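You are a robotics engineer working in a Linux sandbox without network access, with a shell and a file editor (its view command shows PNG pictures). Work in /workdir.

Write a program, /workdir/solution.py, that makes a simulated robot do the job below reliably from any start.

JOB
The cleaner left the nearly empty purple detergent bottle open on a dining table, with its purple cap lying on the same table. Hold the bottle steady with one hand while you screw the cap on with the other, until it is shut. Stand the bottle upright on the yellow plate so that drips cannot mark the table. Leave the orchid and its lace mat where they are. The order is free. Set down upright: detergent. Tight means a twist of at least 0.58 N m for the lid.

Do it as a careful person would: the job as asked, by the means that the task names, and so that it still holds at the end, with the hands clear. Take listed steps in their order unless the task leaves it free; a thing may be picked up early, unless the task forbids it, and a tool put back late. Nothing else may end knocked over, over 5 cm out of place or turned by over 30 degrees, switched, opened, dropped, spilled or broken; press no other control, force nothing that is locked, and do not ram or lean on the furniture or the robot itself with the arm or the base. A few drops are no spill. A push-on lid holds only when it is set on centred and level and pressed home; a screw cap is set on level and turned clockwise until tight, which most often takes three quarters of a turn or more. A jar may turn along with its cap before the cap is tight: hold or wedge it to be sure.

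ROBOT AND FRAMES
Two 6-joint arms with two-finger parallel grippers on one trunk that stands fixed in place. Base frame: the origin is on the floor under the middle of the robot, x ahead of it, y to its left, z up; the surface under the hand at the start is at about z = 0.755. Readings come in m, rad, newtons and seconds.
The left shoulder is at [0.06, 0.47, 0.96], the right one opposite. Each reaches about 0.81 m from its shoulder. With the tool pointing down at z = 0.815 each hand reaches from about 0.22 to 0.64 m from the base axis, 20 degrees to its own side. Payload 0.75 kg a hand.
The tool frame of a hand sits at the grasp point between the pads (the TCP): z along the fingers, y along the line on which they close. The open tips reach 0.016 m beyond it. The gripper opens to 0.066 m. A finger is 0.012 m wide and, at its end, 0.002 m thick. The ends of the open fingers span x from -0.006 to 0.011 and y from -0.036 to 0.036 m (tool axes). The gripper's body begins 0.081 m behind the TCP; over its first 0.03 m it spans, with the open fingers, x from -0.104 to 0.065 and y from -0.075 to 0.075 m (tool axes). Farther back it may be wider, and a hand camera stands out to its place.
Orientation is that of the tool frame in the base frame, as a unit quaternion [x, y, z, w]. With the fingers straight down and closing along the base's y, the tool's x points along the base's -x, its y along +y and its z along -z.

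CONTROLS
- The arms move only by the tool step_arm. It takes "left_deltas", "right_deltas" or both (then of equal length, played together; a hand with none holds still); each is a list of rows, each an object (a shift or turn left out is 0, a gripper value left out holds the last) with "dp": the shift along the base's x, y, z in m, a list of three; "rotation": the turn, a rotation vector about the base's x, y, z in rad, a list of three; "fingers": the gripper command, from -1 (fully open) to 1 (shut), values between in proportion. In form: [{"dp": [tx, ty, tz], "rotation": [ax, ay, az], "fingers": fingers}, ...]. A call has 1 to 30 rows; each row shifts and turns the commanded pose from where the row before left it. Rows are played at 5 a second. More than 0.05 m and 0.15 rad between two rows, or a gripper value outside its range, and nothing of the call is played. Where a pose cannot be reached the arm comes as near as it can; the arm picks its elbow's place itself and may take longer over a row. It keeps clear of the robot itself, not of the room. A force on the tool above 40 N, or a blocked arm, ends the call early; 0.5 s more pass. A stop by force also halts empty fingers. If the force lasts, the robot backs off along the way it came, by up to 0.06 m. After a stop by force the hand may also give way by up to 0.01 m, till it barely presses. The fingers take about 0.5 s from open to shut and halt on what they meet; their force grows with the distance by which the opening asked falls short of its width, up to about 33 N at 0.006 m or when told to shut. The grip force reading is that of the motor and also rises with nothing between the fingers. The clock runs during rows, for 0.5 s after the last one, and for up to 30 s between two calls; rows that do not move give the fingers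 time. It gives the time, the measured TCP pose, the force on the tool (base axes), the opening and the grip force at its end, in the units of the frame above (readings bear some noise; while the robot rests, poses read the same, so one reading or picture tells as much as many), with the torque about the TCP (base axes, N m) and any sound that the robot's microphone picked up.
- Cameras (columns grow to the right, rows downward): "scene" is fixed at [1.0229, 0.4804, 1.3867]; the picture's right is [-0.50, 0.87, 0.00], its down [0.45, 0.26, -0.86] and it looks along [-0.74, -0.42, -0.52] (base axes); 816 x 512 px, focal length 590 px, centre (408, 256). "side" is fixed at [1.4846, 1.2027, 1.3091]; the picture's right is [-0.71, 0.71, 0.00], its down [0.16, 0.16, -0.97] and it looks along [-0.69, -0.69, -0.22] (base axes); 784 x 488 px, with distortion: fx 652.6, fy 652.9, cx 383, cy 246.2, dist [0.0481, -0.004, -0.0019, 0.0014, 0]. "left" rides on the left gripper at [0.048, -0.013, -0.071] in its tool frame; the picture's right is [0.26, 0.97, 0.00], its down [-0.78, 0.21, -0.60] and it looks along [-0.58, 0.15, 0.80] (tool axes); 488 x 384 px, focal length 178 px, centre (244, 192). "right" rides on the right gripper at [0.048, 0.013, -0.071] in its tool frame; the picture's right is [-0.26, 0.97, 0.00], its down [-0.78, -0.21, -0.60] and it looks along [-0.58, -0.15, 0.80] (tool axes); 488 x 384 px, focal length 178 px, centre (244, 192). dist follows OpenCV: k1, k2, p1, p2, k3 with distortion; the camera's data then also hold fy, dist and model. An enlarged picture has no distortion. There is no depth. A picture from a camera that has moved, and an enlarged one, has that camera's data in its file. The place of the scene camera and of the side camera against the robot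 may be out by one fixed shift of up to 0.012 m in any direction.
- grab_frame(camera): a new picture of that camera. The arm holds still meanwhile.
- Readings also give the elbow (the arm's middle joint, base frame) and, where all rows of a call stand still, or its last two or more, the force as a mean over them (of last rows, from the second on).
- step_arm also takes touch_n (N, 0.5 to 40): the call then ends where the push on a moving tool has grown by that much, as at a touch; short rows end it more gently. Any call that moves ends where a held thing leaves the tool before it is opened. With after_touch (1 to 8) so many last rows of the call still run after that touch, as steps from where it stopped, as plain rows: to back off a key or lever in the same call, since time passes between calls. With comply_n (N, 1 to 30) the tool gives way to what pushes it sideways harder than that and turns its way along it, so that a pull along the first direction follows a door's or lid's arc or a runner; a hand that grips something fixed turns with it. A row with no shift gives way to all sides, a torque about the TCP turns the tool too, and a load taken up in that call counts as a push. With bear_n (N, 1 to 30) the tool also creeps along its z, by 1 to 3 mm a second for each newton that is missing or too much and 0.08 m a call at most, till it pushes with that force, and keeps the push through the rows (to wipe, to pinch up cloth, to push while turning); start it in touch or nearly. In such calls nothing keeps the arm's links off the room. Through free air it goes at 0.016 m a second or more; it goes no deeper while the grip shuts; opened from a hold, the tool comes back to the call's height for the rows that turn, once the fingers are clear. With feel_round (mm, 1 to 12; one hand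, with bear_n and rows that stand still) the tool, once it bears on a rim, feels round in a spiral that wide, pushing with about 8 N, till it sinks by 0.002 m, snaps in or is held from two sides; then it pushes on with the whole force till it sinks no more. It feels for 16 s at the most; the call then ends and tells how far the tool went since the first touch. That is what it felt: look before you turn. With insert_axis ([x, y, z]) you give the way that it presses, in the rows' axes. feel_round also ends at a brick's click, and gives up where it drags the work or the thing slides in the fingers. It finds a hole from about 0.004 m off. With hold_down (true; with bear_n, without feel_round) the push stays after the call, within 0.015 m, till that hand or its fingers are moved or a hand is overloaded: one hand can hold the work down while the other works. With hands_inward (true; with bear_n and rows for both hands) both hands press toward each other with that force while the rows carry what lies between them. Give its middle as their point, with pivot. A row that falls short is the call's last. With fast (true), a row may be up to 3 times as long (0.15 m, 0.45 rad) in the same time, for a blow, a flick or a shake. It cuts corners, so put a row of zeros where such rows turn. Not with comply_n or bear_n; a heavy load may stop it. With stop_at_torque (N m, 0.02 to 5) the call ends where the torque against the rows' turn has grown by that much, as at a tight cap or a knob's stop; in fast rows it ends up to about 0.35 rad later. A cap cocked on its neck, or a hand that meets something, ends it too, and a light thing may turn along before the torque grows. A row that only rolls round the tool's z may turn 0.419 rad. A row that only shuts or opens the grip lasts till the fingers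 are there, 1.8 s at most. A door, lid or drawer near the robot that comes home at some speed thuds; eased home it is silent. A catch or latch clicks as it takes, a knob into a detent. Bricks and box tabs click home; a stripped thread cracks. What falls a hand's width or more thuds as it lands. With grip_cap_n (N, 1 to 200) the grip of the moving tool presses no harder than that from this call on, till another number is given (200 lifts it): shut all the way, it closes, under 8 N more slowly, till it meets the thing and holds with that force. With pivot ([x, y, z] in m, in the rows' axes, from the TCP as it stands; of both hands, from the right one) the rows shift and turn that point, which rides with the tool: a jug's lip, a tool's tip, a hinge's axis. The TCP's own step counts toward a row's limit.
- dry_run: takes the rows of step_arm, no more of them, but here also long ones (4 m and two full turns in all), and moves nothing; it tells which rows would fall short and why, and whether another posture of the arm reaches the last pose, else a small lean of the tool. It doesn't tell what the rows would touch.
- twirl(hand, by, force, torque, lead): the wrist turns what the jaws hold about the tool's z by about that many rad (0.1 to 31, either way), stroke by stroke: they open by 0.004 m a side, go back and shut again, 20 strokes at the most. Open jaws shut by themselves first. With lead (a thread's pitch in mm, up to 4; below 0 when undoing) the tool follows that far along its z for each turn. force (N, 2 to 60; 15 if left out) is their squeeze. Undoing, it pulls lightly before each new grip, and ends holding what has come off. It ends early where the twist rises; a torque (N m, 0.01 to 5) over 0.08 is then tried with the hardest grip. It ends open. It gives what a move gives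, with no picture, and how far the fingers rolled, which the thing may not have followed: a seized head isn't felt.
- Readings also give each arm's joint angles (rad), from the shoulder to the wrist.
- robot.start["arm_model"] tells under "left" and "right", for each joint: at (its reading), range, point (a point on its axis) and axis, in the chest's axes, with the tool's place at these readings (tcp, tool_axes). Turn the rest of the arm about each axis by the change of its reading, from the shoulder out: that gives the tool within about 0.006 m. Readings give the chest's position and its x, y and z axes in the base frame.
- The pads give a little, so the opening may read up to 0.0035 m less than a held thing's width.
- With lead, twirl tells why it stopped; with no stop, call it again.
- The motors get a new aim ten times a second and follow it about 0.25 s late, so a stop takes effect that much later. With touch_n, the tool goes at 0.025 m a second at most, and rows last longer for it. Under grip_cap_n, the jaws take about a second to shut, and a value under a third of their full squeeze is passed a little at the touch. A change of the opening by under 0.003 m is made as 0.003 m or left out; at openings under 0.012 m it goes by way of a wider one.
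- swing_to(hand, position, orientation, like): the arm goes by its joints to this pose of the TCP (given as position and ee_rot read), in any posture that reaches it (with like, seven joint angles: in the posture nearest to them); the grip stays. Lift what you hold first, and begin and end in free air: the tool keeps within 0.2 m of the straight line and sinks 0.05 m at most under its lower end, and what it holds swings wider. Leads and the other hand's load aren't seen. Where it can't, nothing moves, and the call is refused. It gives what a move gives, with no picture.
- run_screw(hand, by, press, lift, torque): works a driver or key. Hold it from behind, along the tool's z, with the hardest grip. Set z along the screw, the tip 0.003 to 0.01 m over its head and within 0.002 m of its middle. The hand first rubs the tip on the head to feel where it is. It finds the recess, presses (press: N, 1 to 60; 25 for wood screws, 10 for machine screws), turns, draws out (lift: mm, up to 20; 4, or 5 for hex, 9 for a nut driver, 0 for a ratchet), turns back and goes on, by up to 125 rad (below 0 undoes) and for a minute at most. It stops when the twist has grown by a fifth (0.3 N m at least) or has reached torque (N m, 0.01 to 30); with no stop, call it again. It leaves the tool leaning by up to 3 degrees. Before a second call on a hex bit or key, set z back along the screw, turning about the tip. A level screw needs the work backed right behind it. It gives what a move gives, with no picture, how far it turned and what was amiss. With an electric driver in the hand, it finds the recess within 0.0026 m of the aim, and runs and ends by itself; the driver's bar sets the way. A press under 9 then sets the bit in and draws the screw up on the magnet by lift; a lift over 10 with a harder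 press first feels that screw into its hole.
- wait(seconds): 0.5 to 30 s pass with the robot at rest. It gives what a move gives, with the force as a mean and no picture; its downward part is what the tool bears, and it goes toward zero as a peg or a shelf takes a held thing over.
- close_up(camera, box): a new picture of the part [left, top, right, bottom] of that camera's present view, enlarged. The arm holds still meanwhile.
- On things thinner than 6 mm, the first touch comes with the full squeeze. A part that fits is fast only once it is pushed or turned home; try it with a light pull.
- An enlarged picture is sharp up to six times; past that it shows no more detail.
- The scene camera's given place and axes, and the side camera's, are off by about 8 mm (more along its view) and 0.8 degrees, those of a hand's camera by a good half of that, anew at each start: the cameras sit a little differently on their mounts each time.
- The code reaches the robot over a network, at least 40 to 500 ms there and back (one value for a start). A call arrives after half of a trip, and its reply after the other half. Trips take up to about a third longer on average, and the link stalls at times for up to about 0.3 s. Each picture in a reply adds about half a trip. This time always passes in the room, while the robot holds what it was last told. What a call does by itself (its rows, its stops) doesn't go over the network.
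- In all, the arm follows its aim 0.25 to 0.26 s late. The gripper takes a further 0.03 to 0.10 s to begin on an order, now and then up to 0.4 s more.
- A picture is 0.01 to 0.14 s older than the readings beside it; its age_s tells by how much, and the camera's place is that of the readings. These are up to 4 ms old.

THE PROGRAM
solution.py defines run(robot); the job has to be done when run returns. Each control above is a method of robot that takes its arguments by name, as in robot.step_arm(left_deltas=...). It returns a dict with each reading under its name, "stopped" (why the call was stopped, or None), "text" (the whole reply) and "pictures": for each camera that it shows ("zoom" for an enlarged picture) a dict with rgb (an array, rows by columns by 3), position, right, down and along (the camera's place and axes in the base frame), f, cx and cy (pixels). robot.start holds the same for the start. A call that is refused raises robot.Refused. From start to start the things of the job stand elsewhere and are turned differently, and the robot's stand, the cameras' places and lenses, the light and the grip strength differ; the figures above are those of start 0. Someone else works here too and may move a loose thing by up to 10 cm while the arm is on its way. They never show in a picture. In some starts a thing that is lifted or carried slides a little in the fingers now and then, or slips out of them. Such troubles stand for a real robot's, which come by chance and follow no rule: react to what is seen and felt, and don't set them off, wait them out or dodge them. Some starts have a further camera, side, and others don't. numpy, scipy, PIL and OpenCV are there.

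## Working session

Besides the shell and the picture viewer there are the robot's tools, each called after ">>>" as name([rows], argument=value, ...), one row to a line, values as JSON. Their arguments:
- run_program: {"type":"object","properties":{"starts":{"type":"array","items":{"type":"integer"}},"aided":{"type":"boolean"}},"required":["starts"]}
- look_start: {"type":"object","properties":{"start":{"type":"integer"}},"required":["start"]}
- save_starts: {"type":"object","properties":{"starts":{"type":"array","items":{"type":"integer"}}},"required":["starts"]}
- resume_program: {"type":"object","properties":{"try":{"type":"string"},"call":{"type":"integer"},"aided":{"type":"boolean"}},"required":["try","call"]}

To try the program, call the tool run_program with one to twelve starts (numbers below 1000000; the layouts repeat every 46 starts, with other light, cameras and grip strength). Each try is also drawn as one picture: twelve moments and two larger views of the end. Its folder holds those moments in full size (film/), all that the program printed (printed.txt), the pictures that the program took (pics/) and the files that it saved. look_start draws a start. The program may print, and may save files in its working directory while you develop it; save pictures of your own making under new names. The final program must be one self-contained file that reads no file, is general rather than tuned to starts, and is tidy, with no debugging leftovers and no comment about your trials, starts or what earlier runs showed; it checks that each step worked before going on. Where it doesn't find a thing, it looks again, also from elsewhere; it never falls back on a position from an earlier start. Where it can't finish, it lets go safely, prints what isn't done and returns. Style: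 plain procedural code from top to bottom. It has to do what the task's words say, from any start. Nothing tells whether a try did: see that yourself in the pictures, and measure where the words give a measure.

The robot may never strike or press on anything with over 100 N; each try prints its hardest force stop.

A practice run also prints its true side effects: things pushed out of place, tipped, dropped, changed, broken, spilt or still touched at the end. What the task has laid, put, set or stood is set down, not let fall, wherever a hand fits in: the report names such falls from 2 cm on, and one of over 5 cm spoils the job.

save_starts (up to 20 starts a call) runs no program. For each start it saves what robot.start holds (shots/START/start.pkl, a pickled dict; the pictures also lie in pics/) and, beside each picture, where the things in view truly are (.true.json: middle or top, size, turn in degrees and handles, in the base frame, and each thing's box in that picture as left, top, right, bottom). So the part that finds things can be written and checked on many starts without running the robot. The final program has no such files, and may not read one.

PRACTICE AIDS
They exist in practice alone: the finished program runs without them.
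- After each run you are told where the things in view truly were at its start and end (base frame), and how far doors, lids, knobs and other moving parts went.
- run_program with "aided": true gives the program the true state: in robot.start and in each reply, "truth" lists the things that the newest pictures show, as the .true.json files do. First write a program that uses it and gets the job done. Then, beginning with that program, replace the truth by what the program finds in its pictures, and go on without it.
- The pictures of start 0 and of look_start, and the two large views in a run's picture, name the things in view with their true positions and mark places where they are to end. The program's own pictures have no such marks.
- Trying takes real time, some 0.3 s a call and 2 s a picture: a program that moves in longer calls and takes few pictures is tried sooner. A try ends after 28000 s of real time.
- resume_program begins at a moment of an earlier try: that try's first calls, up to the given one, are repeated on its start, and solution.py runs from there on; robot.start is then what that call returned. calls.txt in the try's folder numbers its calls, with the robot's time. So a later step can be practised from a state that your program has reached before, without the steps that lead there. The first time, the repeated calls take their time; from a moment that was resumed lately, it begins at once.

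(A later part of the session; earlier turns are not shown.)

```bash
cd /workdir; ls; ls src tools runs; cat src/10_base.py
```

```text
pics
runs
shots
solution.py
src
start0
summ.py
tools
runs:
002_start10
003_start0
003_start1
003_start12
003_start13
003_start14
003_start18
003_start2
003_start3
003_start4
003_start5
003_start7
003_start8
004_start0
004_start10
004_start14
005_start14

src:
10_base.py
20_vision.py
30_survey.py

tools:
fitfinger.py
fitmodel.py
lib.py
mont.py
poseerr.py
vis0.py
"""Screw the cap on the detergent bottle and stand the bottle on the plate.

The bottle, the cap and the plate are found by fitting their outlines to the pictures. The same
fit tells where each hand truly is, so every grasp is lined up by sight. All that is known about
the room is kept in one dict, w.
"""
import cv2
import numpy as np
from scipy.ndimage import map_coordinates
from scipy.optimize import minimize
from scipy.spatial.transform import Rotation

HANDS = ("left", "right")
UP = np.array([0.0, 0.0, 1.0])
TABLE_Z = 0.755
AREA = ((0.2, 0.85), (-0.45, 0.6))          # where things are looked for (x and y)

# The things, in metres from the middle of their foot; the bottle's handle lies along its x.
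NECK_TOP, NECK_WIDTH, SHUT_TOP = 0.198, 0.052, 0.228
HANDLE_AT, HANDLE_WIDTH = np.array([0.0594, 0.0, 0.117]), 0.023
CAP_TOP, CAP_WIDTH = 0.0395, 0.057
PLATE_RADIUS, PLATE_FLOOR = 0.1045, 0.004

# The arms.
UPPER_ARM, FOREARM, HAND_LENGTH, OPENING = 0.3058, 0.3, 0.2, 0.066
FINGERS_DOWN = np.diag([-1.0, 1.0, -1.0])


# ---------------------------------------------------------------- geometry and shapes

def pose(place=(0, 0, 0), turn=(0, 0, 0)):
    T = np.eye(4)
    T[:3, :3] = Rotation.from_rotvec(turn).as_matrix()
    T[:3, 3] = place
    return T


def apply(T, points):
    return np.asarray(points) @ T[:3, :3].T + T[:3, 3]


def nudged(T, change):
    """T shifted by change[:3] and turned about its own origin by change[3:], in base axes."""
    out = pose(T[:3, 3] + change[:3], change[3:])
    out[:3, :3] = out[:3, :3] @ T[:3, :3]
    return out


def difference(T, origin):
    """The change with which nudged() takes origin to T."""
    turn = Rotation.from_matrix(T[:3, :3] @ origin[:3, :3].T).as_rotvec()
    return np.r_[T[:3, 3] - origin[:3, 3], turn]


def raised(T, height):
    return nudged(T, np.r_[0, 0, height, 0, 0, 0])


def standing(x, y, yaw=0.0, z=TABLE_Z):
    return pose((x, y, z), (0, 0, yaw))


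def yaw_of(T):
    return np.arctan2(T[1, 0], T[0, 0])


def lean_of(T):
    return np.arccos(np.clip(T[2, 2], -1, 1))


def wrap(angle):
    return (angle + np.pi) % (2 * np.pi) - np.pi


def gap(a, b):
    """Level distance between two poses."""
    return np.linalg.norm(a[:2, 3] - b[:2, 3])


def section(z, back, front, half_width, power=2.0, cut=1.0):
    """A level ring of points on a rounded box, cut off at x = cut."""
    angle = np.arange(48) * np.pi / 24
    c, s = np.cos(angle), np.sin(angle)
    r = (abs(c) ** power + abs(s) ** power) ** (-1 / power)
    x = np.minimum((back + front) / 2 + (front - back) / 2 * r * c, cut)
    return np.c_[x, half_width * r * s, np.full(48, z)]


def lathe(*profile):
    return np.array([section(z, -r, r, r) for z, r in profile])


def tube(path, radius):
    way = np.gradient(np.array(path), axis=0)
    way /= np.linalg.norm(way, axis=1)[:, None]
    c, s, _ = section(0, -radius, radius, radius).T
    return np.array([np.c_[x + c * dz, s, z - c * dx] for (x, z), (dx, dz) in zip(path, way)])


def frustum(*levels):
    """Rectangles (z, x0, x1, y0, y1) stacked along z."""
    return np.array([[(x0, y0, z), (x1, y0, z), (x1, y1, z), (x0, y1, z)]
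                     for z, x0, x1, y0, y1 in levels])


def finger_pair(width, *levels):
    """Both fingers at this opening; y of the levels counts outward from the fingertip's pad."""
    one = frustum(*levels) + (0, width / 2, 0)
    return [one, one * (1, -1, 1)]


# A shape is a list of stacks of rings; each two rings in a row span a convex piece.
SHAPES = {
    "bottle": [
        np.array([section(*row) for row in (
            (0.0010, -0.0680, 0.0680, 0.0355, 3.0),
            (0.0040, -0.0730, 0.0730, 0.0406, 3.0),
            (0.0100, -0.0748, 0.0748, 0.0424, 3.0),
            (0.0805, -0.0748, 0.0748, 0.0424, 3.0),
            (0.0820, -0.0748, 0.0748, 0.0424, 3.0, 0.0708),
            (0.1010, -0.0748, 0.0748, 0.0424, 3.0, 0.0178),
            (0.1337, -0.0748, 0.0748, 0.0424, 3.0, 0.0178),
            (0.1470, -0.0687, 0.0687, 0.0388, 2.9, 0.0178),
            (0.1550, -0.0600, 0.0600, 0.0334, 2.7, 0.0178),
            (0.1620, -0.0515, 0.0296, 0.0304, 2.6),
            (0.1700, -0.0375, 0.0310, 0.0330, 2.6),
            (0.1780, -0.0311, 0.0307, 0.0304, 2.2),
            (0.1850, -0.0267, 0.0265, 0.0266, 2.0),
            (NECK_TOP, -0.0259, 0.0259, 0.0259, 2.0))]),
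        tube([(0.0594, 0.076), (0.0594, 0.125), (0.0594, 0.135), (0.0546, 0.1453),
              (0.0488, 0.1505), (0.02, 0.160)], HANDLE_WIDTH / 2)],
    "cap": [lathe((0, 0.0288), (CAP_TOP - 0.0018, 0.0281), (CAP_TOP - 0.0005, 0.0276),
                  (CAP_TOP, 0.0263))],
    "plate": [lathe((0, 0.06), (0.013, PLATE_RADIUS), (0.0145, PLATE_RADIUS))],
}
FINGER_TIP = ((0.016, -0.0017, 0.0081, 0.0, 0.0017), (-0.014, -0.0126, 0.0141, 0.003, 0.015))
FINGER_WHOLE = ((0.017, -0.003, 0.0095, -0.001, 0.003), (-0.03, -0.02, 0.02, 0.003, 0.024),
                (-0.05, -0.028, 0.03, -0.004, 0.034))
HAND_BODY = [frustum((-0.05, -0.03, 0.03, -0.07, 0.07), (-0.125, -0.04, 0.065, -0.075, 0.075)),
             frustum((-0.081, -0.104, 0.0, -0.04, 0.04), (-0.145, -0.104, 0.0, -0.04, 0.04)),
             frustum((-0.11, -0.04, 0.04, -0.04, 0.04), (-0.24, -0.04, 0.04, -0.04, 0.04))]
```

```bash
cd /workdir; cat src/20_vision.py; cat src/30_survey.py; cat tools/lib.py; cat /tmp/a.py
```

```text
# ---------------------------------------------------------------- pictures

def reported_camera(picture):
    T = pose(picture["position"])
    axes = np.c_[picture["right"], picture["down"], picture["along"]]
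    T[:3, :3] = Rotation.from_matrix(axes).as_matrix()
    return T


def read_tool(w, hand):
    return pose(w["now"][hand + "_position"],
                Rotation.from_quat(w["now"][hand + "_ee_rot"]).as_rotvec())


def true_tool(w, hand):
    return nudged(read_tool(w, hand), w["error"][hand])


def camera_of(w, view):
    """The camera's true pose: that of its carrier (a hand, or itself) put right, then its mount."""
    return nudged(view["carrier"], w["error"][view["eye"]]) @ w["mount"][view["eye"]]


def project(view, points):
    """Pixels of points that are given in the camera's frame."""
    return points[..., :2] / np.maximum(points[..., 2:], 0.005) * view["f"] + view["centre"]


def on_level(w, view, pixel, z):
    """Where the ray through a pixel meets the height z."""
    camera = camera_of(w, view)
    ray = camera[:3, :3] @ np.r_[(pixel - view["centre"]) / view["f"], 1]
    return camera[:3, 3] + ray * (z - camera[2, 3]) / min(ray[2], -0.05)


def sample(image, pixels):
    return map_coordinates(image, [pixels[..., 1], pixels[..., 0]], order=1, mode="nearest")


def draw(view, shape, T):
    """Silhouette of a shape at pose T in the camera's frame, and the edges of its pieces."""
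    mask = np.zeros(view["rgb"].shape[:2], np.uint8)
    starts, ends = [np.zeros((0, 3))], [np.zeros((0, 3))]
    for stack in shape:
        seen = apply(T, stack)
        pixels = project(view, seen).astype(np.float32)
        for k in range(len(stack) - 1):
            if seen[k:k + 2, :, 2].min() > 0.005:
                piece = pixels[k:k + 2].reshape(-1, 2)
                hull = cv2.convexHull(piece, returnPoints=False)[:, 0]
                cv2.fillConvexPoly(mask, np.round(piece[hull] * 16).astype(np.int32), 1, shift=4)
                starts.append(stack[k:k + 2].reshape(-1, 3)[hull])
                ends.append(np.roll(starts[-1], -1, axis=0))
    return mask, np.concatenate(starts), np.concatenate(ends)


def outline(view, shape, T, spacing=3.0):
    """Points of a shape along its silhouette, their pixels and outward normals, and the mask."""
    mask, a, b = draw(view, shape, T)
    start = project(view, apply(T, a))
    along = project(view, apply(T, b)) - start
    length = np.linalg.norm(along, axis=1)
    total = np.r_[0, np.cumsum(length)]
    at = np.arange(0.3, total[-1], spacing)
    k = np.searchsorted(total, at) - 1
    points = a[k] + ((at - total[k]) / length[k])[:, None] * (b - a)[k]
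    normals = np.c_[along[k, 1], -along[k, 0]] / length[k, None]
    pixels = project(view, apply(T, points))
    keep = np.all((pixels > 6) & (pixels < np.array(mask.shape[::-1]) - 7), axis=1)
    keep &= sample(mask, np.round(pixels + 1.6 * normals)) == 0
    return points[keep], pixels[keep], normals[keep], mask


def arm_shape(w, hand):
    """Rough solids round a hand and its forearm, in the tool's frame."""
    elbow = apply(np.linalg.inv(true_tool(w, hand)), w["now"][hand + "_elbow"])
    cube = frustum((-0.03, -0.03, 0.03, -0.03, 0.03), (0.03, -0.03, 0.03, -0.03, 0.03))
    cube = cube.reshape(-1, 3)
    forearm = np.array([cube + (0, 0, -HAND_LENGTH), cube + elbow])
    return HAND_BODY + [forearm] + finger_pair(w["now"][hand + "_width"], *FINGER_WHOLE)


def make_view(w, eye, picture):
    """A picture with its camera, its purple and yellow parts, and the parts the robot hides."""
    rgb = picture["rgb"]
    centre = np.array([picture["cx"], picture["cy"]]) - 0.5
    if picture.get("dist") is not None:
        lens = np.array([[picture["f"], 0, centre[0]], [0, picture["f"], centre[1]], [0, 0, 1]])
        rgb = cv2.undistort(rgb, lens, np.array(picture["dist"], float))
    rgb = rgb.astype(np.float32)
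    r, g, b = cv2.split(cv2.GaussianBlur(rgb, (0, 0), 0.8))
    purple = np.minimum(b - g, np.minimum(2.2 * (r - g) + 4, 3 * (b - r) + 12)) / (b + 25)
    yellow = (np.minimum(r, g) - b) / (g + 60)
    view = {"eye": eye, "rgb": rgb, "f": picture["f"], "centre": centre,
            "carrier": reported_camera(picture) @ np.linalg.inv(w["told_mount"][eye]),
            "colour": {"bottle": purple, "cap": purple, "plate": yellow}}
    hidden = np.zeros(rgb.shape[:2], np.uint8)
    for hand in HANDS:
        if hand == eye:
            fingers = finger_pair(w["now"][hand + "_width"], *FINGER_WHOLE)
            hidden |= draw(view, fingers, np.linalg.inv(w["mount"][hand]))[0]
        else:
            T = np.linalg.inv(camera_of(w, view)) @ true_tool(w, hand)
            hidden |= draw(view, arm_shape(w, hand), T)[0]
    view["hidden"] = hidden
    return view


def photograph(w, eye, names=(), margin=0.025):
    """A new view, enlarged round the named things where that gains something."""
    first = w["robot"].start["pictures"][eye]
    size = np.array(first["rgb"].shape[1::-1])
    if names:
        carrier = read_tool(w, eye) if eye in HANDS else reported_camera(first)
        view = {"eye": eye, "carrier": carrier, "f": first["f"],
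                "centre": np.array([first["cx"], first["cy"]])}
        points = np.concatenate([apply(w["thing"][n], SHAPES[n][0]).reshape(-1, 3) for n in names])
        points = apply(np.linalg.inv(camera_of(w, view)), points)
        pixels = project(view, points)
        room = margin * view["f"] / max(points[:, 2].mean(), 0.05)
        low = np.clip(pixels.min(axis=0) - room, 0, size)
        high = np.clip(pixels.max(axis=0) + room, 0, size)
        if np.all(high - low > 20) and np.all(high - low < 0.85 * size):
            reply = w["robot"].close_up(camera=eye, box=[int(v) for v in (*low, *high)])
            return make_view(w, eye, reply["pictures"]["zoom"])
    return make_view(w, eye, w["robot"].grab_frame(camera=eye)["pictures"][eye])


def calibrate_mount(w, hand, views):
    """Find where a hand's camera sits from the fingertips' edges; returns their contrast."""
    told = w["told_mount"][hand]
    tips = finger_pair(w["now"][hand + "_width"], *FINGER_TIP)
    traced = []
    for view in views:
        points, _, normals, _ = outline(view, tips, np.linalg.inv(told), 1.5)
        keep = points[:, 2] > FINGER_TIP[1][0] + 0.001
        traced.append((view, points[keep], normals[keep], np.log(view["rgb"].max(axis=2) + 15)))

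    def contrast(shifts, greys, reach):
        total = 0
        for (view, points, normals, _), grey in zip(traced, greys):
            pixels = project(view, (points - told[:3, 3] - shifts[:, None]) @ told[:3, :3])
            step = sample(grey, pixels + reach * normals) - sample(grey, pixels - reach * normals)
            total = total + np.tanh(step / 0.3).mean(axis=1)
        return total / len(views)

    blurred = [cv2.GaussianBlur(t[3], (0, 0), 1.2) for t in traced]
    grid = np.mgrid[-15:16:1.5, -15:16:1.5, -14:15:2].reshape(3, -1).T / 1000
    shift = grid[contrast(grid, blurred, 2.0).argmax()]
    for greys, reach in ((blurred, 1.5), ([t[3] for t in traced], 0.6)):
        best = minimize(lambda s: -contrast(s[None], greys, reach)[0], shift, method="Nelder-Mead",
                        options={"initial_simplex": shift + np.r_[[[0, 0, 0]], np.eye(3)] * 0.0007,
                                 "xatol": 2e-5})
        shift = best.x
    w["mount"][hand] = pose(shift) @ told
    return contrast(shift[None], blurred, 2.0)[0]


# ---------------------------------------------------------------- fitting outlines

def find_edges(view, name, pixels, normals, reach):
    """Distance along each normal to the nearest edge of the thing's colour, and which were found."""
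    steps = np.arange(-reach - 4, reach + 4.01, 0.5)
    inside = sample(view["colour"][name], pixels[:, None] + steps[:, None] * normals[:, None]) > 0.18
    count = np.cumsum(np.c_[np.zeros(len(pixels)), inside], axis=1)
    k = np.arange(8, len(steps) - 8)
    is_edge = (count[:, k] - count[:, k - 6] == 6) & (count[:, k + 6] == count[:, k])
    rough = steps[k[np.where(is_edge, abs(steps[k]), np.inf).argmin(axis=1)]]
    across = rough[:, None] + np.arange(-5, 4.01, 0.5)
    line = pixels[:, None] + across[..., None] * normals[:, None]
    colours = np.stack([sample(view["rgb"][..., c], line) for c in range(3)], axis=-1)
    outer = colours[:, -3:].mean(axis=1, keepdims=True)
    change = colours[:, :3].mean(axis=1, keepdims=True) - outer
    share = ((colours - outer) * change).sum(axis=-1) / ((change ** 2).sum(axis=-1) + 1e-6)
    return across[:, 0] - 0.25 + 0.5 * np.clip(share, 0, 1).sum(axis=1), is_edge.any(axis=1)


def match_outlines(w, view, names, reach):
    """For each thing: the outline points that can be seen, their normals and how far off they are."""
    to_camera = np.linalg.inv(camera_of(w, view))
    drawn = {n: outline(view, SHAPES[n], to_camera @ T) for n, T in w["thing"].items()}
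    out = {}
    for name in names:
        points, pixels, normals, _ = drawn[name]
        blocked = view["hidden"].copy()
        for other in drawn:
            if other not in (name, "plate"):
                blocked |= drawn[other][3]
        keep = (sample(blocked, pixels + 3 * normals) == 0) & (sample(blocked, pixels) == 0)
        if name == "bottle":                    # the label and the shaded foot make no true edge
            x, z = abs(points[:, 0]), points[:, 2]
            keep &= (z > 0.072) | (x > 0.062) & (z > 0.009) | (z < 0.009) & (z > 0.003)
        if keep.sum() >= 10:
            points, pixels, normals = apply(w["thing"][name], points[keep]), pixels[keep], normals[keep]
            pixel_size = apply(to_camera, points)[:, 2].mean() / view["f"]
            off, found = find_edges(view, name, pixels, normals, np.clip(reach / pixel_size, 2.5, 60))
            found &= sample(view["hidden"], pixels + (off[:, None] + 2) * normals) == 0
            out[name] = points, normals, off, found, pixel_size
    return out


def agreement(w, view, name):
    """How many points of a thing's outline are in view, and the share that lies on an edge."""
    match = match_outlines(w, view, [name], 0.002).get(name)
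    if match is None:
        return 0, 0.0
    _, _, off, found, pixel_size = match
    return len(off), np.mean(found & (abs(off) < max(1.0, 0.0012 / pixel_size)))


def fit(w, views, doubts, reaches=(0.012, 0.008, 0.005, 0.003, 0.002, 0.0015)):
    """Refine the poses of things and the errors of cameras so that the outlines fit the views.

    doubts gives, for each thing and each camera that may change, six standard deviations about
    the present value; reaches tells how far from the outline each round looks for an edge.
    """
    names = [n for n in doubts if n in SHAPES]
    slot = {key: slice(6 * k, 6 * k + 6) for k, key in enumerate(doubts)}
    before = {n: w["thing"][n] for n in names}
    errors = dict(w["error"])
    stiffness = np.concatenate([doubts[key] for key in doubts]) ** -2.0
    change = np.zeros(len(stiffness))
    for reach in reaches:
        normal, pull = np.diag(stiffness), -stiffness * change
        for view in views:
            camera = camera_of(w, view)
            pivot = view["carrier"][:3, 3] + w["error"][view["eye"]][:3]
            for name, (points, normals, off, found, size) in match_outlines(w, view, names, reach).items():
                points, normals, off = points[found], normals[found], off[found]
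                seen = apply(np.linalg.inv(camera), points)
                slope = np.c_[normals, -(normals * seen[:, :2]).sum(axis=1) / seen[:, 2]]
                slope = (slope * view["f"] / seen[:, 2:]) @ camera[:3, :3].T
                rows = np.zeros((len(off), len(change)))
                rows[:, slot[name]] = np.c_[slope, np.cross(points - w["thing"][name][:3, 3], slope)]
                if view["eye"] in slot:
                    rows[:, slot[view["eye"]]] = -np.c_[slope, np.cross(points - pivot, slope)]
                noise = np.hypot(0.5, 0.0004 / size)
                weight = (1 + (off / max(noise, 0.4 * reach / size)) ** 2) ** -2 / noise ** 2
                weight *= min(0.3, 30 / max(len(off), 1))
                normal += rows.T @ (weight[:, None] * rows)
                pull += rows.T @ (weight * off)
        change += np.linalg.solve(normal, pull)
        for key in doubts:
            if key in SHAPES:
                w["thing"][key] = nudged(before[key], change[slot[key]])
            else:
                w["error"][key] = errors[key] + change[slot[key]]


def doubt(shift, lean, turn=None, height=None):
    return np.array([shift, shift, shift if height is None else height,
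                     lean, lean, lean if turn is None else turn])


ON_TABLE = doubt(0.02, 0.001, 0.3, 0.0003)
AS_FOUND = doubt(0.001, 0.001, 0.01, 0.0003)


# ---------------------------------------------------------------- searching

def evidence(w, view, name):
    """Per pixel: 1 for the thing's colour, -1 for another one, 0 where nothing can be told."""
    out = np.where(view["colour"][name] > 0.18, 1, -1).astype(np.float32)
    to_camera = np.linalg.inv(camera_of(w, view))
    if name != "bottle" and "bottle" in w["thing"]:
        mask = draw(view, SHAPES["bottle"], to_camera @ w["thing"]["bottle"])[0]
        out[cv2.dilate(mask, np.ones((7, 7))) > 0] = 0
    out[(view["hidden"] > 0) & (out < 0)] = 0
    return out


def search(w, view, name, guess):
    """Slide a thing's silhouette over a view: the best pose on the table, and its score (to 1)."""
    small = cv2.resize(evidence(w, view, name), None, fx=0.5, fy=0.5, interpolation=cv2.INTER_AREA)
    to_camera = np.linalg.inv(camera_of(w, view))
    height = SHAPES[name][0][..., 2].max() / 2
    rows, columns = np.indices(small.shape)
    rays = np.dstack([(np.dstack([columns, rows]) * 2 + 0.5 - view["centre"]) / view["f"],
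                      np.ones(small.shape)]) @ to_camera[:3, :3]
    eye = camera_of(w, view)[:3, 3]
    spots = eye + rays * (TABLE_Z + height - eye[2]) / np.minimum(rays[..., 2:], -0.01)
    allowed = np.all((spots[..., :2] > np.array(AREA)[:, 0]) & (spots[..., :2] < np.array(AREA)[:, 1]), axis=2)
    T, score = guess, 0.0
    for _ in range(2):
        middle = apply(T, (0, 0, height) if T[2, 2] > 0.5 else (0, 0, CAP_TOP / 2))
        canvas = dict(view, centre=view["centre"] - project(view, apply(to_camera, middle))
                      + np.array(view["rgb"].shape[1::-1]) // 4 * 2 + 0.5)
        mask = draw(canvas, SHAPES[name], to_camera @ T)[0].astype(np.float32)
        mask = cv2.resize(mask, small.shape[::-1], interpolation=cv2.INTER_AREA)
        if mask.sum() < 4:
            return guess, 0.0
        scores = cv2.filter2D(small, -1, mask / mask.sum(), borderType=cv2.BORDER_CONSTANT)
        rim = cv2.dilate(mask, np.ones((7, 7))) - mask
        scores -= cv2.filter2D(np.maximum(small, 0), -1, rim / mask.sum(), borderType=cv2.BORDER_CONSTANT)
        best = np.unravel_index(np.where(allowed, scores, -2).argmax(), small.shape)
        T, score = nudged(T, np.r_[spots[best][:2] - middle[:2], 0, 0, 0, 0]), scores[best]
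    return T, score


def aim_camera(w, view, names):
    """Find a hand's orientation error roughly, by turning the things' outlines onto their colours."""
    turns = np.radians(np.mgrid[-9:10:1.5, -9:10:1.5, -8:9:4].reshape(3, -1).T)
    tool = nudged(view["carrier"], w["error"][view["eye"]])
    total = np.zeros(len(turns))
    for name in names:
        T = w["thing"][name]
        points, _, normals, _ = outline(view, SHAPES[name], np.linalg.inv(camera_of(w, view)) @ T)
        colour = cv2.GaussianBlur((view["colour"][name] > 0.18).astype(np.float32), (0, 0), 2)
        offsets = apply(T, points) - tool[:3, 3]
        turned = np.einsum("pi,kij->kpj", offsets, Rotation.from_rotvec(turns).as_matrix())
        pixels = project(view, apply(np.linalg.inv(w["mount"][view["eye"]]), turned @ tool[:3, :3]))
        total += (sample(colour, pixels - 3 * normals) - sample(colour, pixels + 3 * normals)).sum(axis=1)
    best = (total * np.exp(-(turns ** 2).sum(axis=1) / 0.3)).argmax()
    if total[best] > 8:
        w["error"][view["eye"]] = w["error"][view["eye"]] + np.r_[0, 0, 0, turns[best]]


def support(w, views, name):
    """How well the views bear out a thing's pose: points on its edges, less some for the others."""
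    rated = [agreement(w, view, name) for view in views]
    return sum(np.sqrt(count) * (share - 0.35) for count, share in rated)


def candidates(w, view, name):
    """The likeliest poses of a thing in one view."""
    w["thing"].pop(name, None)
    T, score = search(w, view, name, standing(0.45, 0.1))
    if name != "bottle":
        return [T] if score > 0.3 else []
    tried = [search(w, view, name, standing(*T[:2, 3], yaw)) for yaw in np.arange(12) * np.pi / 6]
    tried.sort(key=lambda found: -found[1])
    return [P for T, score in tried[:3] if score > 0.3 for P in (T, T @ pose(turn=np.pi * UP))]


def locate(w, views, name):
    """Find a thing anywhere on the table; the first views are asked first. True if it is found."""
    for view in views:
        best = None
        for T in candidates(w, view, name):
            w["thing"][name] = T
            fit(w, [view], {name: ON_TABLE}, (0.015, 0.01, 0.006, 0.004, 0.002))
            count, share = agreement(w, view, name)
            merit = support(w, views, name)
            if count >= 12 and share > 0.5 and (best is None or merit > best[0]):
                best = merit, w["thing"][name]
        if best:
            w["thing"][name] = best[1]
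            return True
    w["thing"].pop(name, None)
    return False

import glob,pickle,json,sys,time
src=''.join(open(f).read() for f in sorted(glob.glob('/workdir/src/[0-9]*.py')))
exec(src)
np.set_printoptions(precision=1,suppress=True,linewidth=200)
class Fake:
    def __init__(s,start): s.start=start
def blank(start):
    w={'robot':Fake(start),'now':start,'thing':{}}
    eyes=list(start['pictures'])
    w['error']={e:np.zeros(6) for e in eyes}
    w['told_mount']={e:np.linalg.inv(read_tool(w,e))@reported_camera(start['pictures'][e]) if e in HANDS else np.eye(4) for e in eyes}
    w['mount']=dict(w['told_mount']); return w
NAME={'laundry detergent':'bottle','lid':'cap','waffle plate':'plate'}
def truth(s):
    th={}
    for f in glob.glob(f'/workdir/shots/{s}/pics/*.true.json'):
        for t in json.load(open(f))['things']:
            if t['name'] in NAME: th[NAME[t['name']]]=t
    return th
def overlay(w,view,scale=1):
    im=view['rgb'].astype(np.uint8).copy(); im[view['hidden']>0]=im[view['hidden']>0]*0.7+(40,0,0)
    for n,(P,N,off,found,sz) in match_outlines(w,view,list(w['thing']),.002).items():
        px=project(view,apply(np.linalg.inv(camera_of(w,view)),P))
        for a,o,f in zip(px,off,found): cv2.circle(im,tuple(np.round(a).astype(int)),1 if im.shape[1]>600 else 0,(0,255,0) if f and abs(o)<max(1,.0012/sz) else (255,0,0),-1)
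    return im
def sheet(ims,cols,path='/tmp/m.png',size=(488,384)):
    ims=[cv2.resize(i,size,interpolation=cv2.INTER_AREA) for i in ims]
    ims+=[ims[0]*0]*(-len(ims)%cols)
    cv2.imwrite(path,np.vstack([np.hstack(ims[i:i+cols]) for i in range(0,len(ims),cols)])[...,::-1])
exec(open('tools/lib.py').read())
ims=[]
for s in range(20):
    st=pickle.load(open(f'shots/{s}/start.pkl','rb')); w=blank(st); o=[]; t=time.time(); tr=truth(s)
    for h in HANDS: o.append('%.2f'%calibrate_mount(w,h,[make_view(w,h,st['pictures'][h])]))
    V={e:make_view(w,e,p) for e,p in st['pictures'].items()}
    for n in SHAPES:
        ok=locate(w,[V['scene']],n)
        if ok and n in tr:
            T=w['thing'][n]; o+=[n,(T[:2,3]-tr[n]['centre'][:2])*1000,'%d %.2f'%agreement(w,V['scene'],n)]
            if n=='bottle': o.append('yaw %.0f'%np.degrees(wrap(yaw_of(T)-np.radians(tr[n]['yaw']))))
        else: o+=[n,ok]
    print(s,*o,'%.1fs'%(time.time()-t))
    names=list(w['thing'])
    fit(w,[V['scene']],{'scene':doubt(.007,.008),**{n:ON_TABLE for n in names}},(.005,.003,.002,.002))
    for h in HANDS:
        aim_camera(w,V[h],names); fit(w,[V[h]],{h:doubt(.01,.04),**{n:AS_FOUND for n in names}})
    fit(w,[V[e] for e in('scene','left','right')],{'scene':doubt(.007,.008),'left':doubt(.004,.04),'right':doubt(.004,.04),**{n:ON_TABLE for n in names}},(.005,.003,.002,.002))
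    print('     ',*[(w['thing'][n][:2,3]-tr[n]['centre'][:2])*1000 for n in names if n in tr],[[round(agreement(w,V[e],n)[1],2).__float__() for n in names] for e in('scene','left','right')],*[np.r_[w['error'][h][:3]*1000,np.degrees(w['error'][h][3:])] for h in HANDS])
    ims+=[overlay(w,V[e]) for e in ('scene','left','right')]
pickle.dump(ims,open('/tmp/ims.pkl','wb'))
```

View /workdir/start0/pics/000_scene.png

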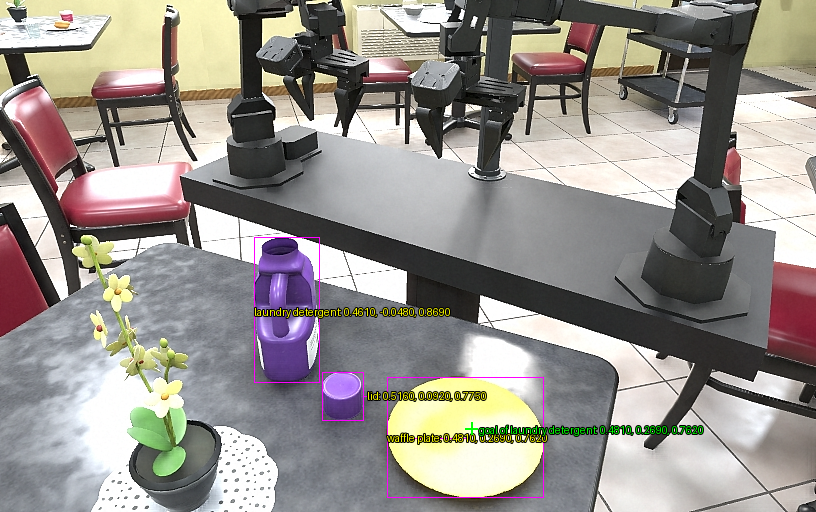

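```bash
cd /workdir; cat solution.py; cat summ.py; python3 summ.py 2>&1 | head -70; ls runs/005_start14 runs/005_start14/film; cat runs/005_start14/calls.txt | head
```

```text
import numpy as np, pickle
from scipy.spatial.transform import Rotation as Rot
DOWN=np.diag([-1.,1,-1])
np.set_printoptions(precision=1,suppress=True,linewidth=200)
def run(robot):
    s=robot.start; st={'r':s}; h='left'
    cmd=[np.array(s['left_position']),Rot.from_quat(s['left_ee_rot'])]
    def lean(az,t,roll): return Rot.from_matrix((Rot.from_rotvec([0,0,np.radians(az)])*Rot.from_rotvec([0,-np.radians(t),0])*Rot.from_rotvec([0,0,np.radians(roll)])).as_matrix()@DOWN)
    def err(p,R):
        r=st['r']; return np.r_[np.array(r[h+'_position'])-p,(Rot.from_quat(r[h+'_ee_rot'])*R.inv()).as_rotvec()]
    def show(tag,p,R):
        e=err(p,R); print(tag,st['r']['clock'],e[:3]*1000,np.degrees(e[3:]),st['r'][h+'_wrist_force'])
    def send(dp,dr,step=.03):
        n=int(max(np.linalg.norm(dp)/step,np.linalg.norm(dr)/.12))+1
        st['r']=robot.step_arm(left_deltas=[{'dp':list(dp/n),'rotation':list(dr/n)}]*n+[{}])
        cmd[0]=cmd[0]+dp; cmd[1]=Rot.from_rotvec(dr)*cmd[1]
    def go(p,R,step=.03): send(p-cmd[0],(R*cmd[1].inv()).as_rotvec(),step)
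    rng=np.random.default_rng(0)
    P=[np.array([.42,.25,1.0])+rng.uniform(-1,1,3)*[.05,.04,.05] for i in range(12)]
    for i,p in enumerate(P):
        R=lean(-40,0,0); go(p,R); show('go',p,R)
        if i<4:
            for t in (.5,1,2,4,8): st['r']=robot.wait(seconds=t); show('  wait',p,R)
        elif i<8:
            for k in range(6):
                e=err(p,R); send(-.7*e[:3],-.7*e[3:]); show('  fix',p,R)
        else:
            for k in range(5):
                p=p-[0,0,.008]; go(p,R,.002); show('  down',p,R)
import pickle,json,glob,sys,numpy as np
from PIL import Image
S=sorted(int(p.split('/')[1]) for p in glob.glob('shots/*'))
for s in S:
    d=pickle.load(open(f'shots/{s}/start.pkl','rb'))
    th={}
    for f in glob.glob(f'shots/{s}/pics/*.true.json'):
        for t in json.load(open(f))['things']: th[t['name']]=t
    print(s,list(d['pictures']),d['left_position'],d['right_position'],np.round(d['pictures']['scene']['position'],2),d['pictures']['scene']['f'],d['pictures']['scene']['rgb'].shape, d['arm_model']['left']['point'][1],d['chest position'])
    for n,t in th.items(): print('    ',n,t['centre'],t['size'],t['yaw'],t['tilt'],t['foot_top_z'],t.get('handles'))
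0 ['scene', 'right', 'left', 'side'] [0.3145, 0.1636, 1.0894] [0.2805, -0.0735, 1.0876] [1.02 0.48 1.39] 590.4 (512, 816, 3) [0.06, 0.47, 0.0] [0.0, -0.0001, 0.96]
     laundry detergent [0.461, -0.048, 0.869] [0.15, 0.085, 0.228] 32.0 0 [0.755, 0.983] [[0.511, -0.016, 0.874]]
     waffle plate [0.481, 0.269, 0.762] [0.21, 0.21, 0.016] -135.0 0 [0.755, 0.77] None
     lid [0.516, 0.092, 0.775] [0.058, 0.058, 0.04] -135.0 0 [0.755, 0.795] None
1 ['scene', 'right', 'left', 'side'] [0.3792, 0.2963, 1.0896] [0.3006, -0.4702, 1.1579] [0.78 0.55 1.7 ] 457.6 (512, 816, 3) [0.06, 0.47, 0.0] [-0.0001, -0.0001, 0.96]
     laundry detergent [0.429, 0.056, 0.869] [0.15, 0.085, 0.228] -82.0 0 [0.755, 0.983] [[0.438, -0.003, 0.874]]
     waffle plate [0.481, 0.339, 0.762] [0.21, 0.21, 0.016] -135.0 0 [0.755, 0.77] None
     lid [0.516, 0.163, 0.775] [0.058, 0.058, 0.04] -135.0 0 [0.755, 0.795] None
2 ['scene', 'right', 'left', 'side'] [0.3008, 0.1879, 1.0891] [0.282, -0.0674, 1.0879] [ 0.63 -0.52  1.52] 703.4 (512, 816, 3) [0.06, 0.47, 0.0] [0.0001, -0.0001, 0.96]
     laundry detergent [0.493, -0.039, 0.869] [0.15, 0.085, 0.228] 162.0 0 [0.755, 0.983] [[0.436, -0.02, 0.874]]
     waffle plate [0.516, 0.304, 0.762] [0.21, 0.21, 0.016] -135.0 0 [0.755, 0.77] None
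     lid [0.552, 0.127, 0.775] [0.058, 0.058, 0.04] -135.0 0 [0.755, 0.795] None
3 ['scene', 'right', 'left', 'side'] [0.3293, 0.2583, 1.09] [0.3004, -0.4705, 1.1583] [0.95 0.52 1.53] 545.5 (512, 816, 3) [0.06, 0.47, 0.0] [-0.0001, 0.0, 0.96]
     laundry detergent [0.388, 0.053, 0.869] [0.15, 0.085, 0.228] 162.0 0 [0.755, 0.983] [[0.332, 0.071, 0.874]]
     waffle plate [0.445, 0.304, 0.762] [0.21, 0.21, 0.016] -135.0 0 [0.755, 0.77] None
     lid [0.481, 0.127, 0.775] [0.058, 0.058, 0.04] -135.0 0 [0.755, 0.795] None
4 ['scene', 'right', 'left', 'side'] [0.3112, 0.1701, 1.0891] [0.2864, -0.0452, 1.0875] [0.94 0.18 1.68] 703.4 (512, 816, 3) [0.06, 0.47, 0.0] [0.0, 0.0, 0.9601]
     laundry detergent [0.502, -0.052, 0.869] [0.15, 0.085, 0.228] -119.0 0 [0.755, 0.983] [[0.473, -0.104, 0.874]]
     waffle plate [0.516, 0.304, 0.762] [0.21, 0.21, 0.016] -135.0 0 [0.755, 0.77] None
     lid [0.552, 0.127, 0.775] [0.058, 0.058, 0.04] -135.0 0 [0.755, 0.795] None
5 ['scene', 'right', 'left', 'side'] [0.334, 0.2521, 1.0895] [0.2846, -0.0579, 1.0879] [ 1.   -0.1   1.64] 703.4 (512, 816, 3) [0.06, 0.47, 0.0] [0.0001, -0.0, 0.9599]
     laundry detergent [0.48, -0.083, 0.869] [0.15, 0.085, 0.228] 61.0 0 [0.755, 0.983] [[0.509, -0.03, 0.874]]
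     waffle plate [0.552, 0.339, 0.762] [0.21, 0.21, 0.016] -135.0 0 [0.755, 0.77] None
     lid [0.587, 0.163, 0.775] [0.058, 0.058, 0.04] -135.0 0 [0.755, 0.795] None
6 ['scene', 'right', 'left', 'side'] [0.3383, 0.2457, 1.0895] [0.2733, -0.0983, 1.0882] [ 0.92 -0.35  1.46] 703.4 (512, 816, 3) [0.06, 0.47, 0.0] [0.0, -0.0001, 0.9602]
     laundry detergent [0.419, -0.044, 0.869] [0.15, 0.085, 0.228] -68.0 0 [0.755, 0.983] [[0.441, -0.1, 0.874]]
     waffle plate [0.481, 0.269, 0.762] [0.21, 0.21, 0.016] -135.0 0 [0.755, 0.77] None
     lid [0.516, 0.092, 0.775] [0.058, 0.058, 0.04] -135.0 0 [0.755, 0.795] None
7 ['scene', 'right', 'left', 'side'] [0.307, 0.1771, 1.0888] [0.2846, -0.0565, 1.0874] [ 0.66 -0.38  1.66] 703.4 (512, 816, 3) [0.06, 0.47, 0.0] [-0.0001, -0.0001, 0.9601]
     laundry detergent [0.46, -0.026, 0.869] [0.15, 0.085, 0.228] -5.0 0 [0.755, 0.983] [[0.52, -0.032, 0.874]]
     waffle plate [0.552, 0.339, 0.762] [0.21, 0.21, 0.016] -135.0 0 [0.755, 0.77] None
     lid [0.587, 0.163, 0.775] [0.058, 0.058, 0.04] -135.0 0 [0.755, 0.795] None
8 ['scene', 'right', 'left', 'side'] [0.3319, 0.2956, 1.1347] [0.3006, -0.4697, 1.1582] [ 1.   -0.17  1.72] 670.5 (512, 816, 3) [0.06, 0.47, 0.0] [-0.0001, 0.0, 0.9599]
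     laundry detergent [0.414, 0.018, 0.869] [0.15, 0.085, 0.228] 69.0 0 [0.755, 0.983] [[0.436, 0.074, 0.874]]
     waffle plate [0.481, 0.339, 0.762] [0.21, 0.21, 0.016] -135.0 0 [0.755, 0.77] None
     lid [0.516, 0.163, 0.775] [0.058, 0.058, 0.04] -135.0 0 [0.755, 0.795] None
9 ['scene', 'right', 'left', 'side'] [0.3143, 0.2768, 1.1614] [0.2816, -0.0703, 1.0877] [0.88 0.13 1.7 ] 703.4 (512, 816, 3) [0.06, 0.47, 0.0] [0.0, -0.0001, 0.9601]
     laundry detergent [0.387, -0.018, 0.869] [0.15, 0.085, 0.228] -178.0 0 [0.755, 0.983] [[0.327, -0.02, 0.874]]
     waffle plate [0.481, 0.339, 0.762] [0.21, 0.21, 0.016] -135.0 0 [0.755, 0.77] None
     lid [0.516, 0.163, 0.775] [0.058, 0.058, 0.04] -135.0 0 [0.755, 0.795] None
10 ['scene', 'right', 'left', 'side'] [0.3438, 0.238, 1.089] [0.2846, -0.0577, 1.0876] [ 0.96 -0.13  1.52] 703.4 (512, 816, 3) [0.06, 0.47, 0.0] [-0.0, -0.0001, 0.9602]
     laundry detergent [0.433, -0.021, 0.869] [0.15, 0.085, 0.228] -131.0 0 [0.755, 0.983] [[0.394, -0.065, 0.874]]
     waffle plate [0.481, 0.269, 0.762] [0.21, 0.21, 0.016] -135.0 0 [0.755, 0.77] None
     lid [0.516, 0.092, 0.775] [0.058, 0.058, 0.04] -135.0 0 [0.755, 0.795] None
11 ['scene', 'right', 'left', 'side'] [0.2826, 0.2141, 1.1288] [0.2868, -0.0409, 1.0877] [0.59 0.86 1.44] 471.9 (512, 816, 3) [0.06, 0.47, 0.0] [0.0001, 0.0, 0.96]
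     laundry detergent [0.457, -0.03, 0.869] [0.15, 0.085, 0.228] 147.0 0 [0.755, 0.983] [[0.407, 0.003, 0.874]]
     waffle plate [0.552, 0.339, 0.762] [0.21, 0.21, 0.016] -135.0 0 [0.755, 0.77] None
12 ['scene', 'right', 'left', 'side'] [0.2923, 0.2006, 1.1408] [0.2851, -0.0535, 1.0873] [1.07 0.88 1.67] 703.4 (512, 816, 3) [0.06, 0.47, 0.0] [-0.0, -0.0001, 0.9601]
     laundry detergent [0.47, 0.008, 0.869] [0.15, 0.085, 0.228] -22.0 0 [0.755, 0.983] [[0.525, -0.015, 0.874]]
     waffle plate [0.481, 0.339, 0.762] [0.21, 0.21, 0.016] -135.0 0 [0.755, 0.77] None
     lid [0.516, 0.163, 0.775] [0.058, 0.058, 0.04] -135.0 0 [0.755, 0.795] None
13 ['scene', 'right', 'left', 'side'] [0.3057, 0.1792, 1.0891] [0.2788, -0.0806, 1.0884] [0.74 0.82 1.43] 477.8 (512, 816, 3) [0.06, 0.47, 0.0] [0.0001, 0.0, 0.9601]
     laundry detergent [0.456, -0.025, 0.869] [0.15, 0.085, 0.228] 69.0 0 [0.755, 0.983] [[0.477, 0.031, 0.874]]
     waffle plate [0.552, 0.339, 0.762] [0.21, 0.21, 0.016] -135.0 0 [0.755, 0.77] None
     lid [0.587, 0.163, 0.775] [0.058, 0.058, 0.04] -135.0 0 [0.755, 0.795] None
14 ['scene', 'right', 'left', 'side'] [0.3301, 0.2571, 1.0895] [0.2838, -0.0592, 1.0878] [1.14 0.61 1.8 ] 703.4 (512, 816, 3) [0.06, 0.47, 0.0] [0.0, 0.0001, 0.9601]
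     laundry detergent [0.378, 0.006, 0.869] [0.15, 0.085, 0.228] -26.0 0 [0.755, 0.983] [[0.431, -0.021, 0.874]]
     waffle plate [0.481, 0.339, 0.762] [0.21, 0.21, 0.016] -135.0 0 [0.755, 0.77] None
     lid [0.516, 0.163, 0.775] [0.058, 0.058, 0.04] -135.0 0 [0.755, 0.795] None
15 ['scene', 'right', 'left', 'side'] [0.3043, 0.1816, 1.0886] [0.2794, -0.0771, 1.0883] [ 0.67 -0.35  1.69] 703.4 (512, 816, 3) [0.06, 0.47, 0.0] [0.0001, -0.0002, 0.9601]
     laundry detergent [0.453, -0.081, 0.869] [0.15, 0.085, 0.228] -83.0 0 [0.755, 0.983] [[0.46, -0.14, 0.874]]
     waffle plate [0.516, 0.304, 0.762] [0.21, 0.21, 0.016] -135.0 0 [0.755, 0.77] None
     lid [0.552, 0.127, 0.775] [0.058, 0.058, 0.04] -135.0 0 [0.755, 0.795] None
16 ['scene', 'right', 'left', 'side'] [0.3713, 0.2871, 1.0892] [0.2792, -0.0797, 1.0888] [ 0.84 -0.3   1.55] 703.4 (512, 816, 3) [0.06, 0.47, 0.0] [-0.0, -0.0002, 0.9601]
     laundry detergent [0.429, -0.006, 0.869] [0.15, 0.085, 0.228] 92.0 0 [0.755, 0.983] [[0.426, 0.054, 0.874]]
     waffle plate [0.481, 0.269, 0.762] [0.21, 0.21, 0.016] -135.0 0 [0.755, 0.77] None
     lid [0.516, 0.092, 0.775] [0.058, 0.058, 0.04] -135.0 0 [0.755, 0.795] None
17 ['scene', 'right', 'left', 'side'] [0.3686, 0.2846, 1.0896] [0.2895, -0.0178, 1.0875] [ 0.96 -0.14  1.57] 703.4 (512, 816, 3) [0.06, 0.47, 0.0] [0.0001, -0.0001, 0.96]
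     laundry detergent [0.426, 0.021, 0.869] [0.15, 0.085, 0.228] -19.0 0 [0.755, 0.983] [[0.482, 0.002, 0.874]]
     waffle plate [0.516, 0.304, 0.762] [0.21, 0.21, 0.016] -135.0 0 [0.755, 0.77] None
runs/005_start14:
calls.txt
film
film.png
pics
printed.txt
solution.py

runs/005_start14/film:
00_0s.png
01_21s.png
02_28s.png
03_48s.png
04_69s.png
05_88s.png
06_94s.png
07_105s.png
08_118s.png
09_132s.png
10_141s.png
11_158s.png
1 2.0 s step_arm
2 3.2 s wait
3 4.9 s wait
4 7.5 s wait
5 12.2 s wait
6 20.9 s wait
7 22.5 s step_arm
8 23.7 s wait
9 25.4 s wait
10 28.0 s wait
```

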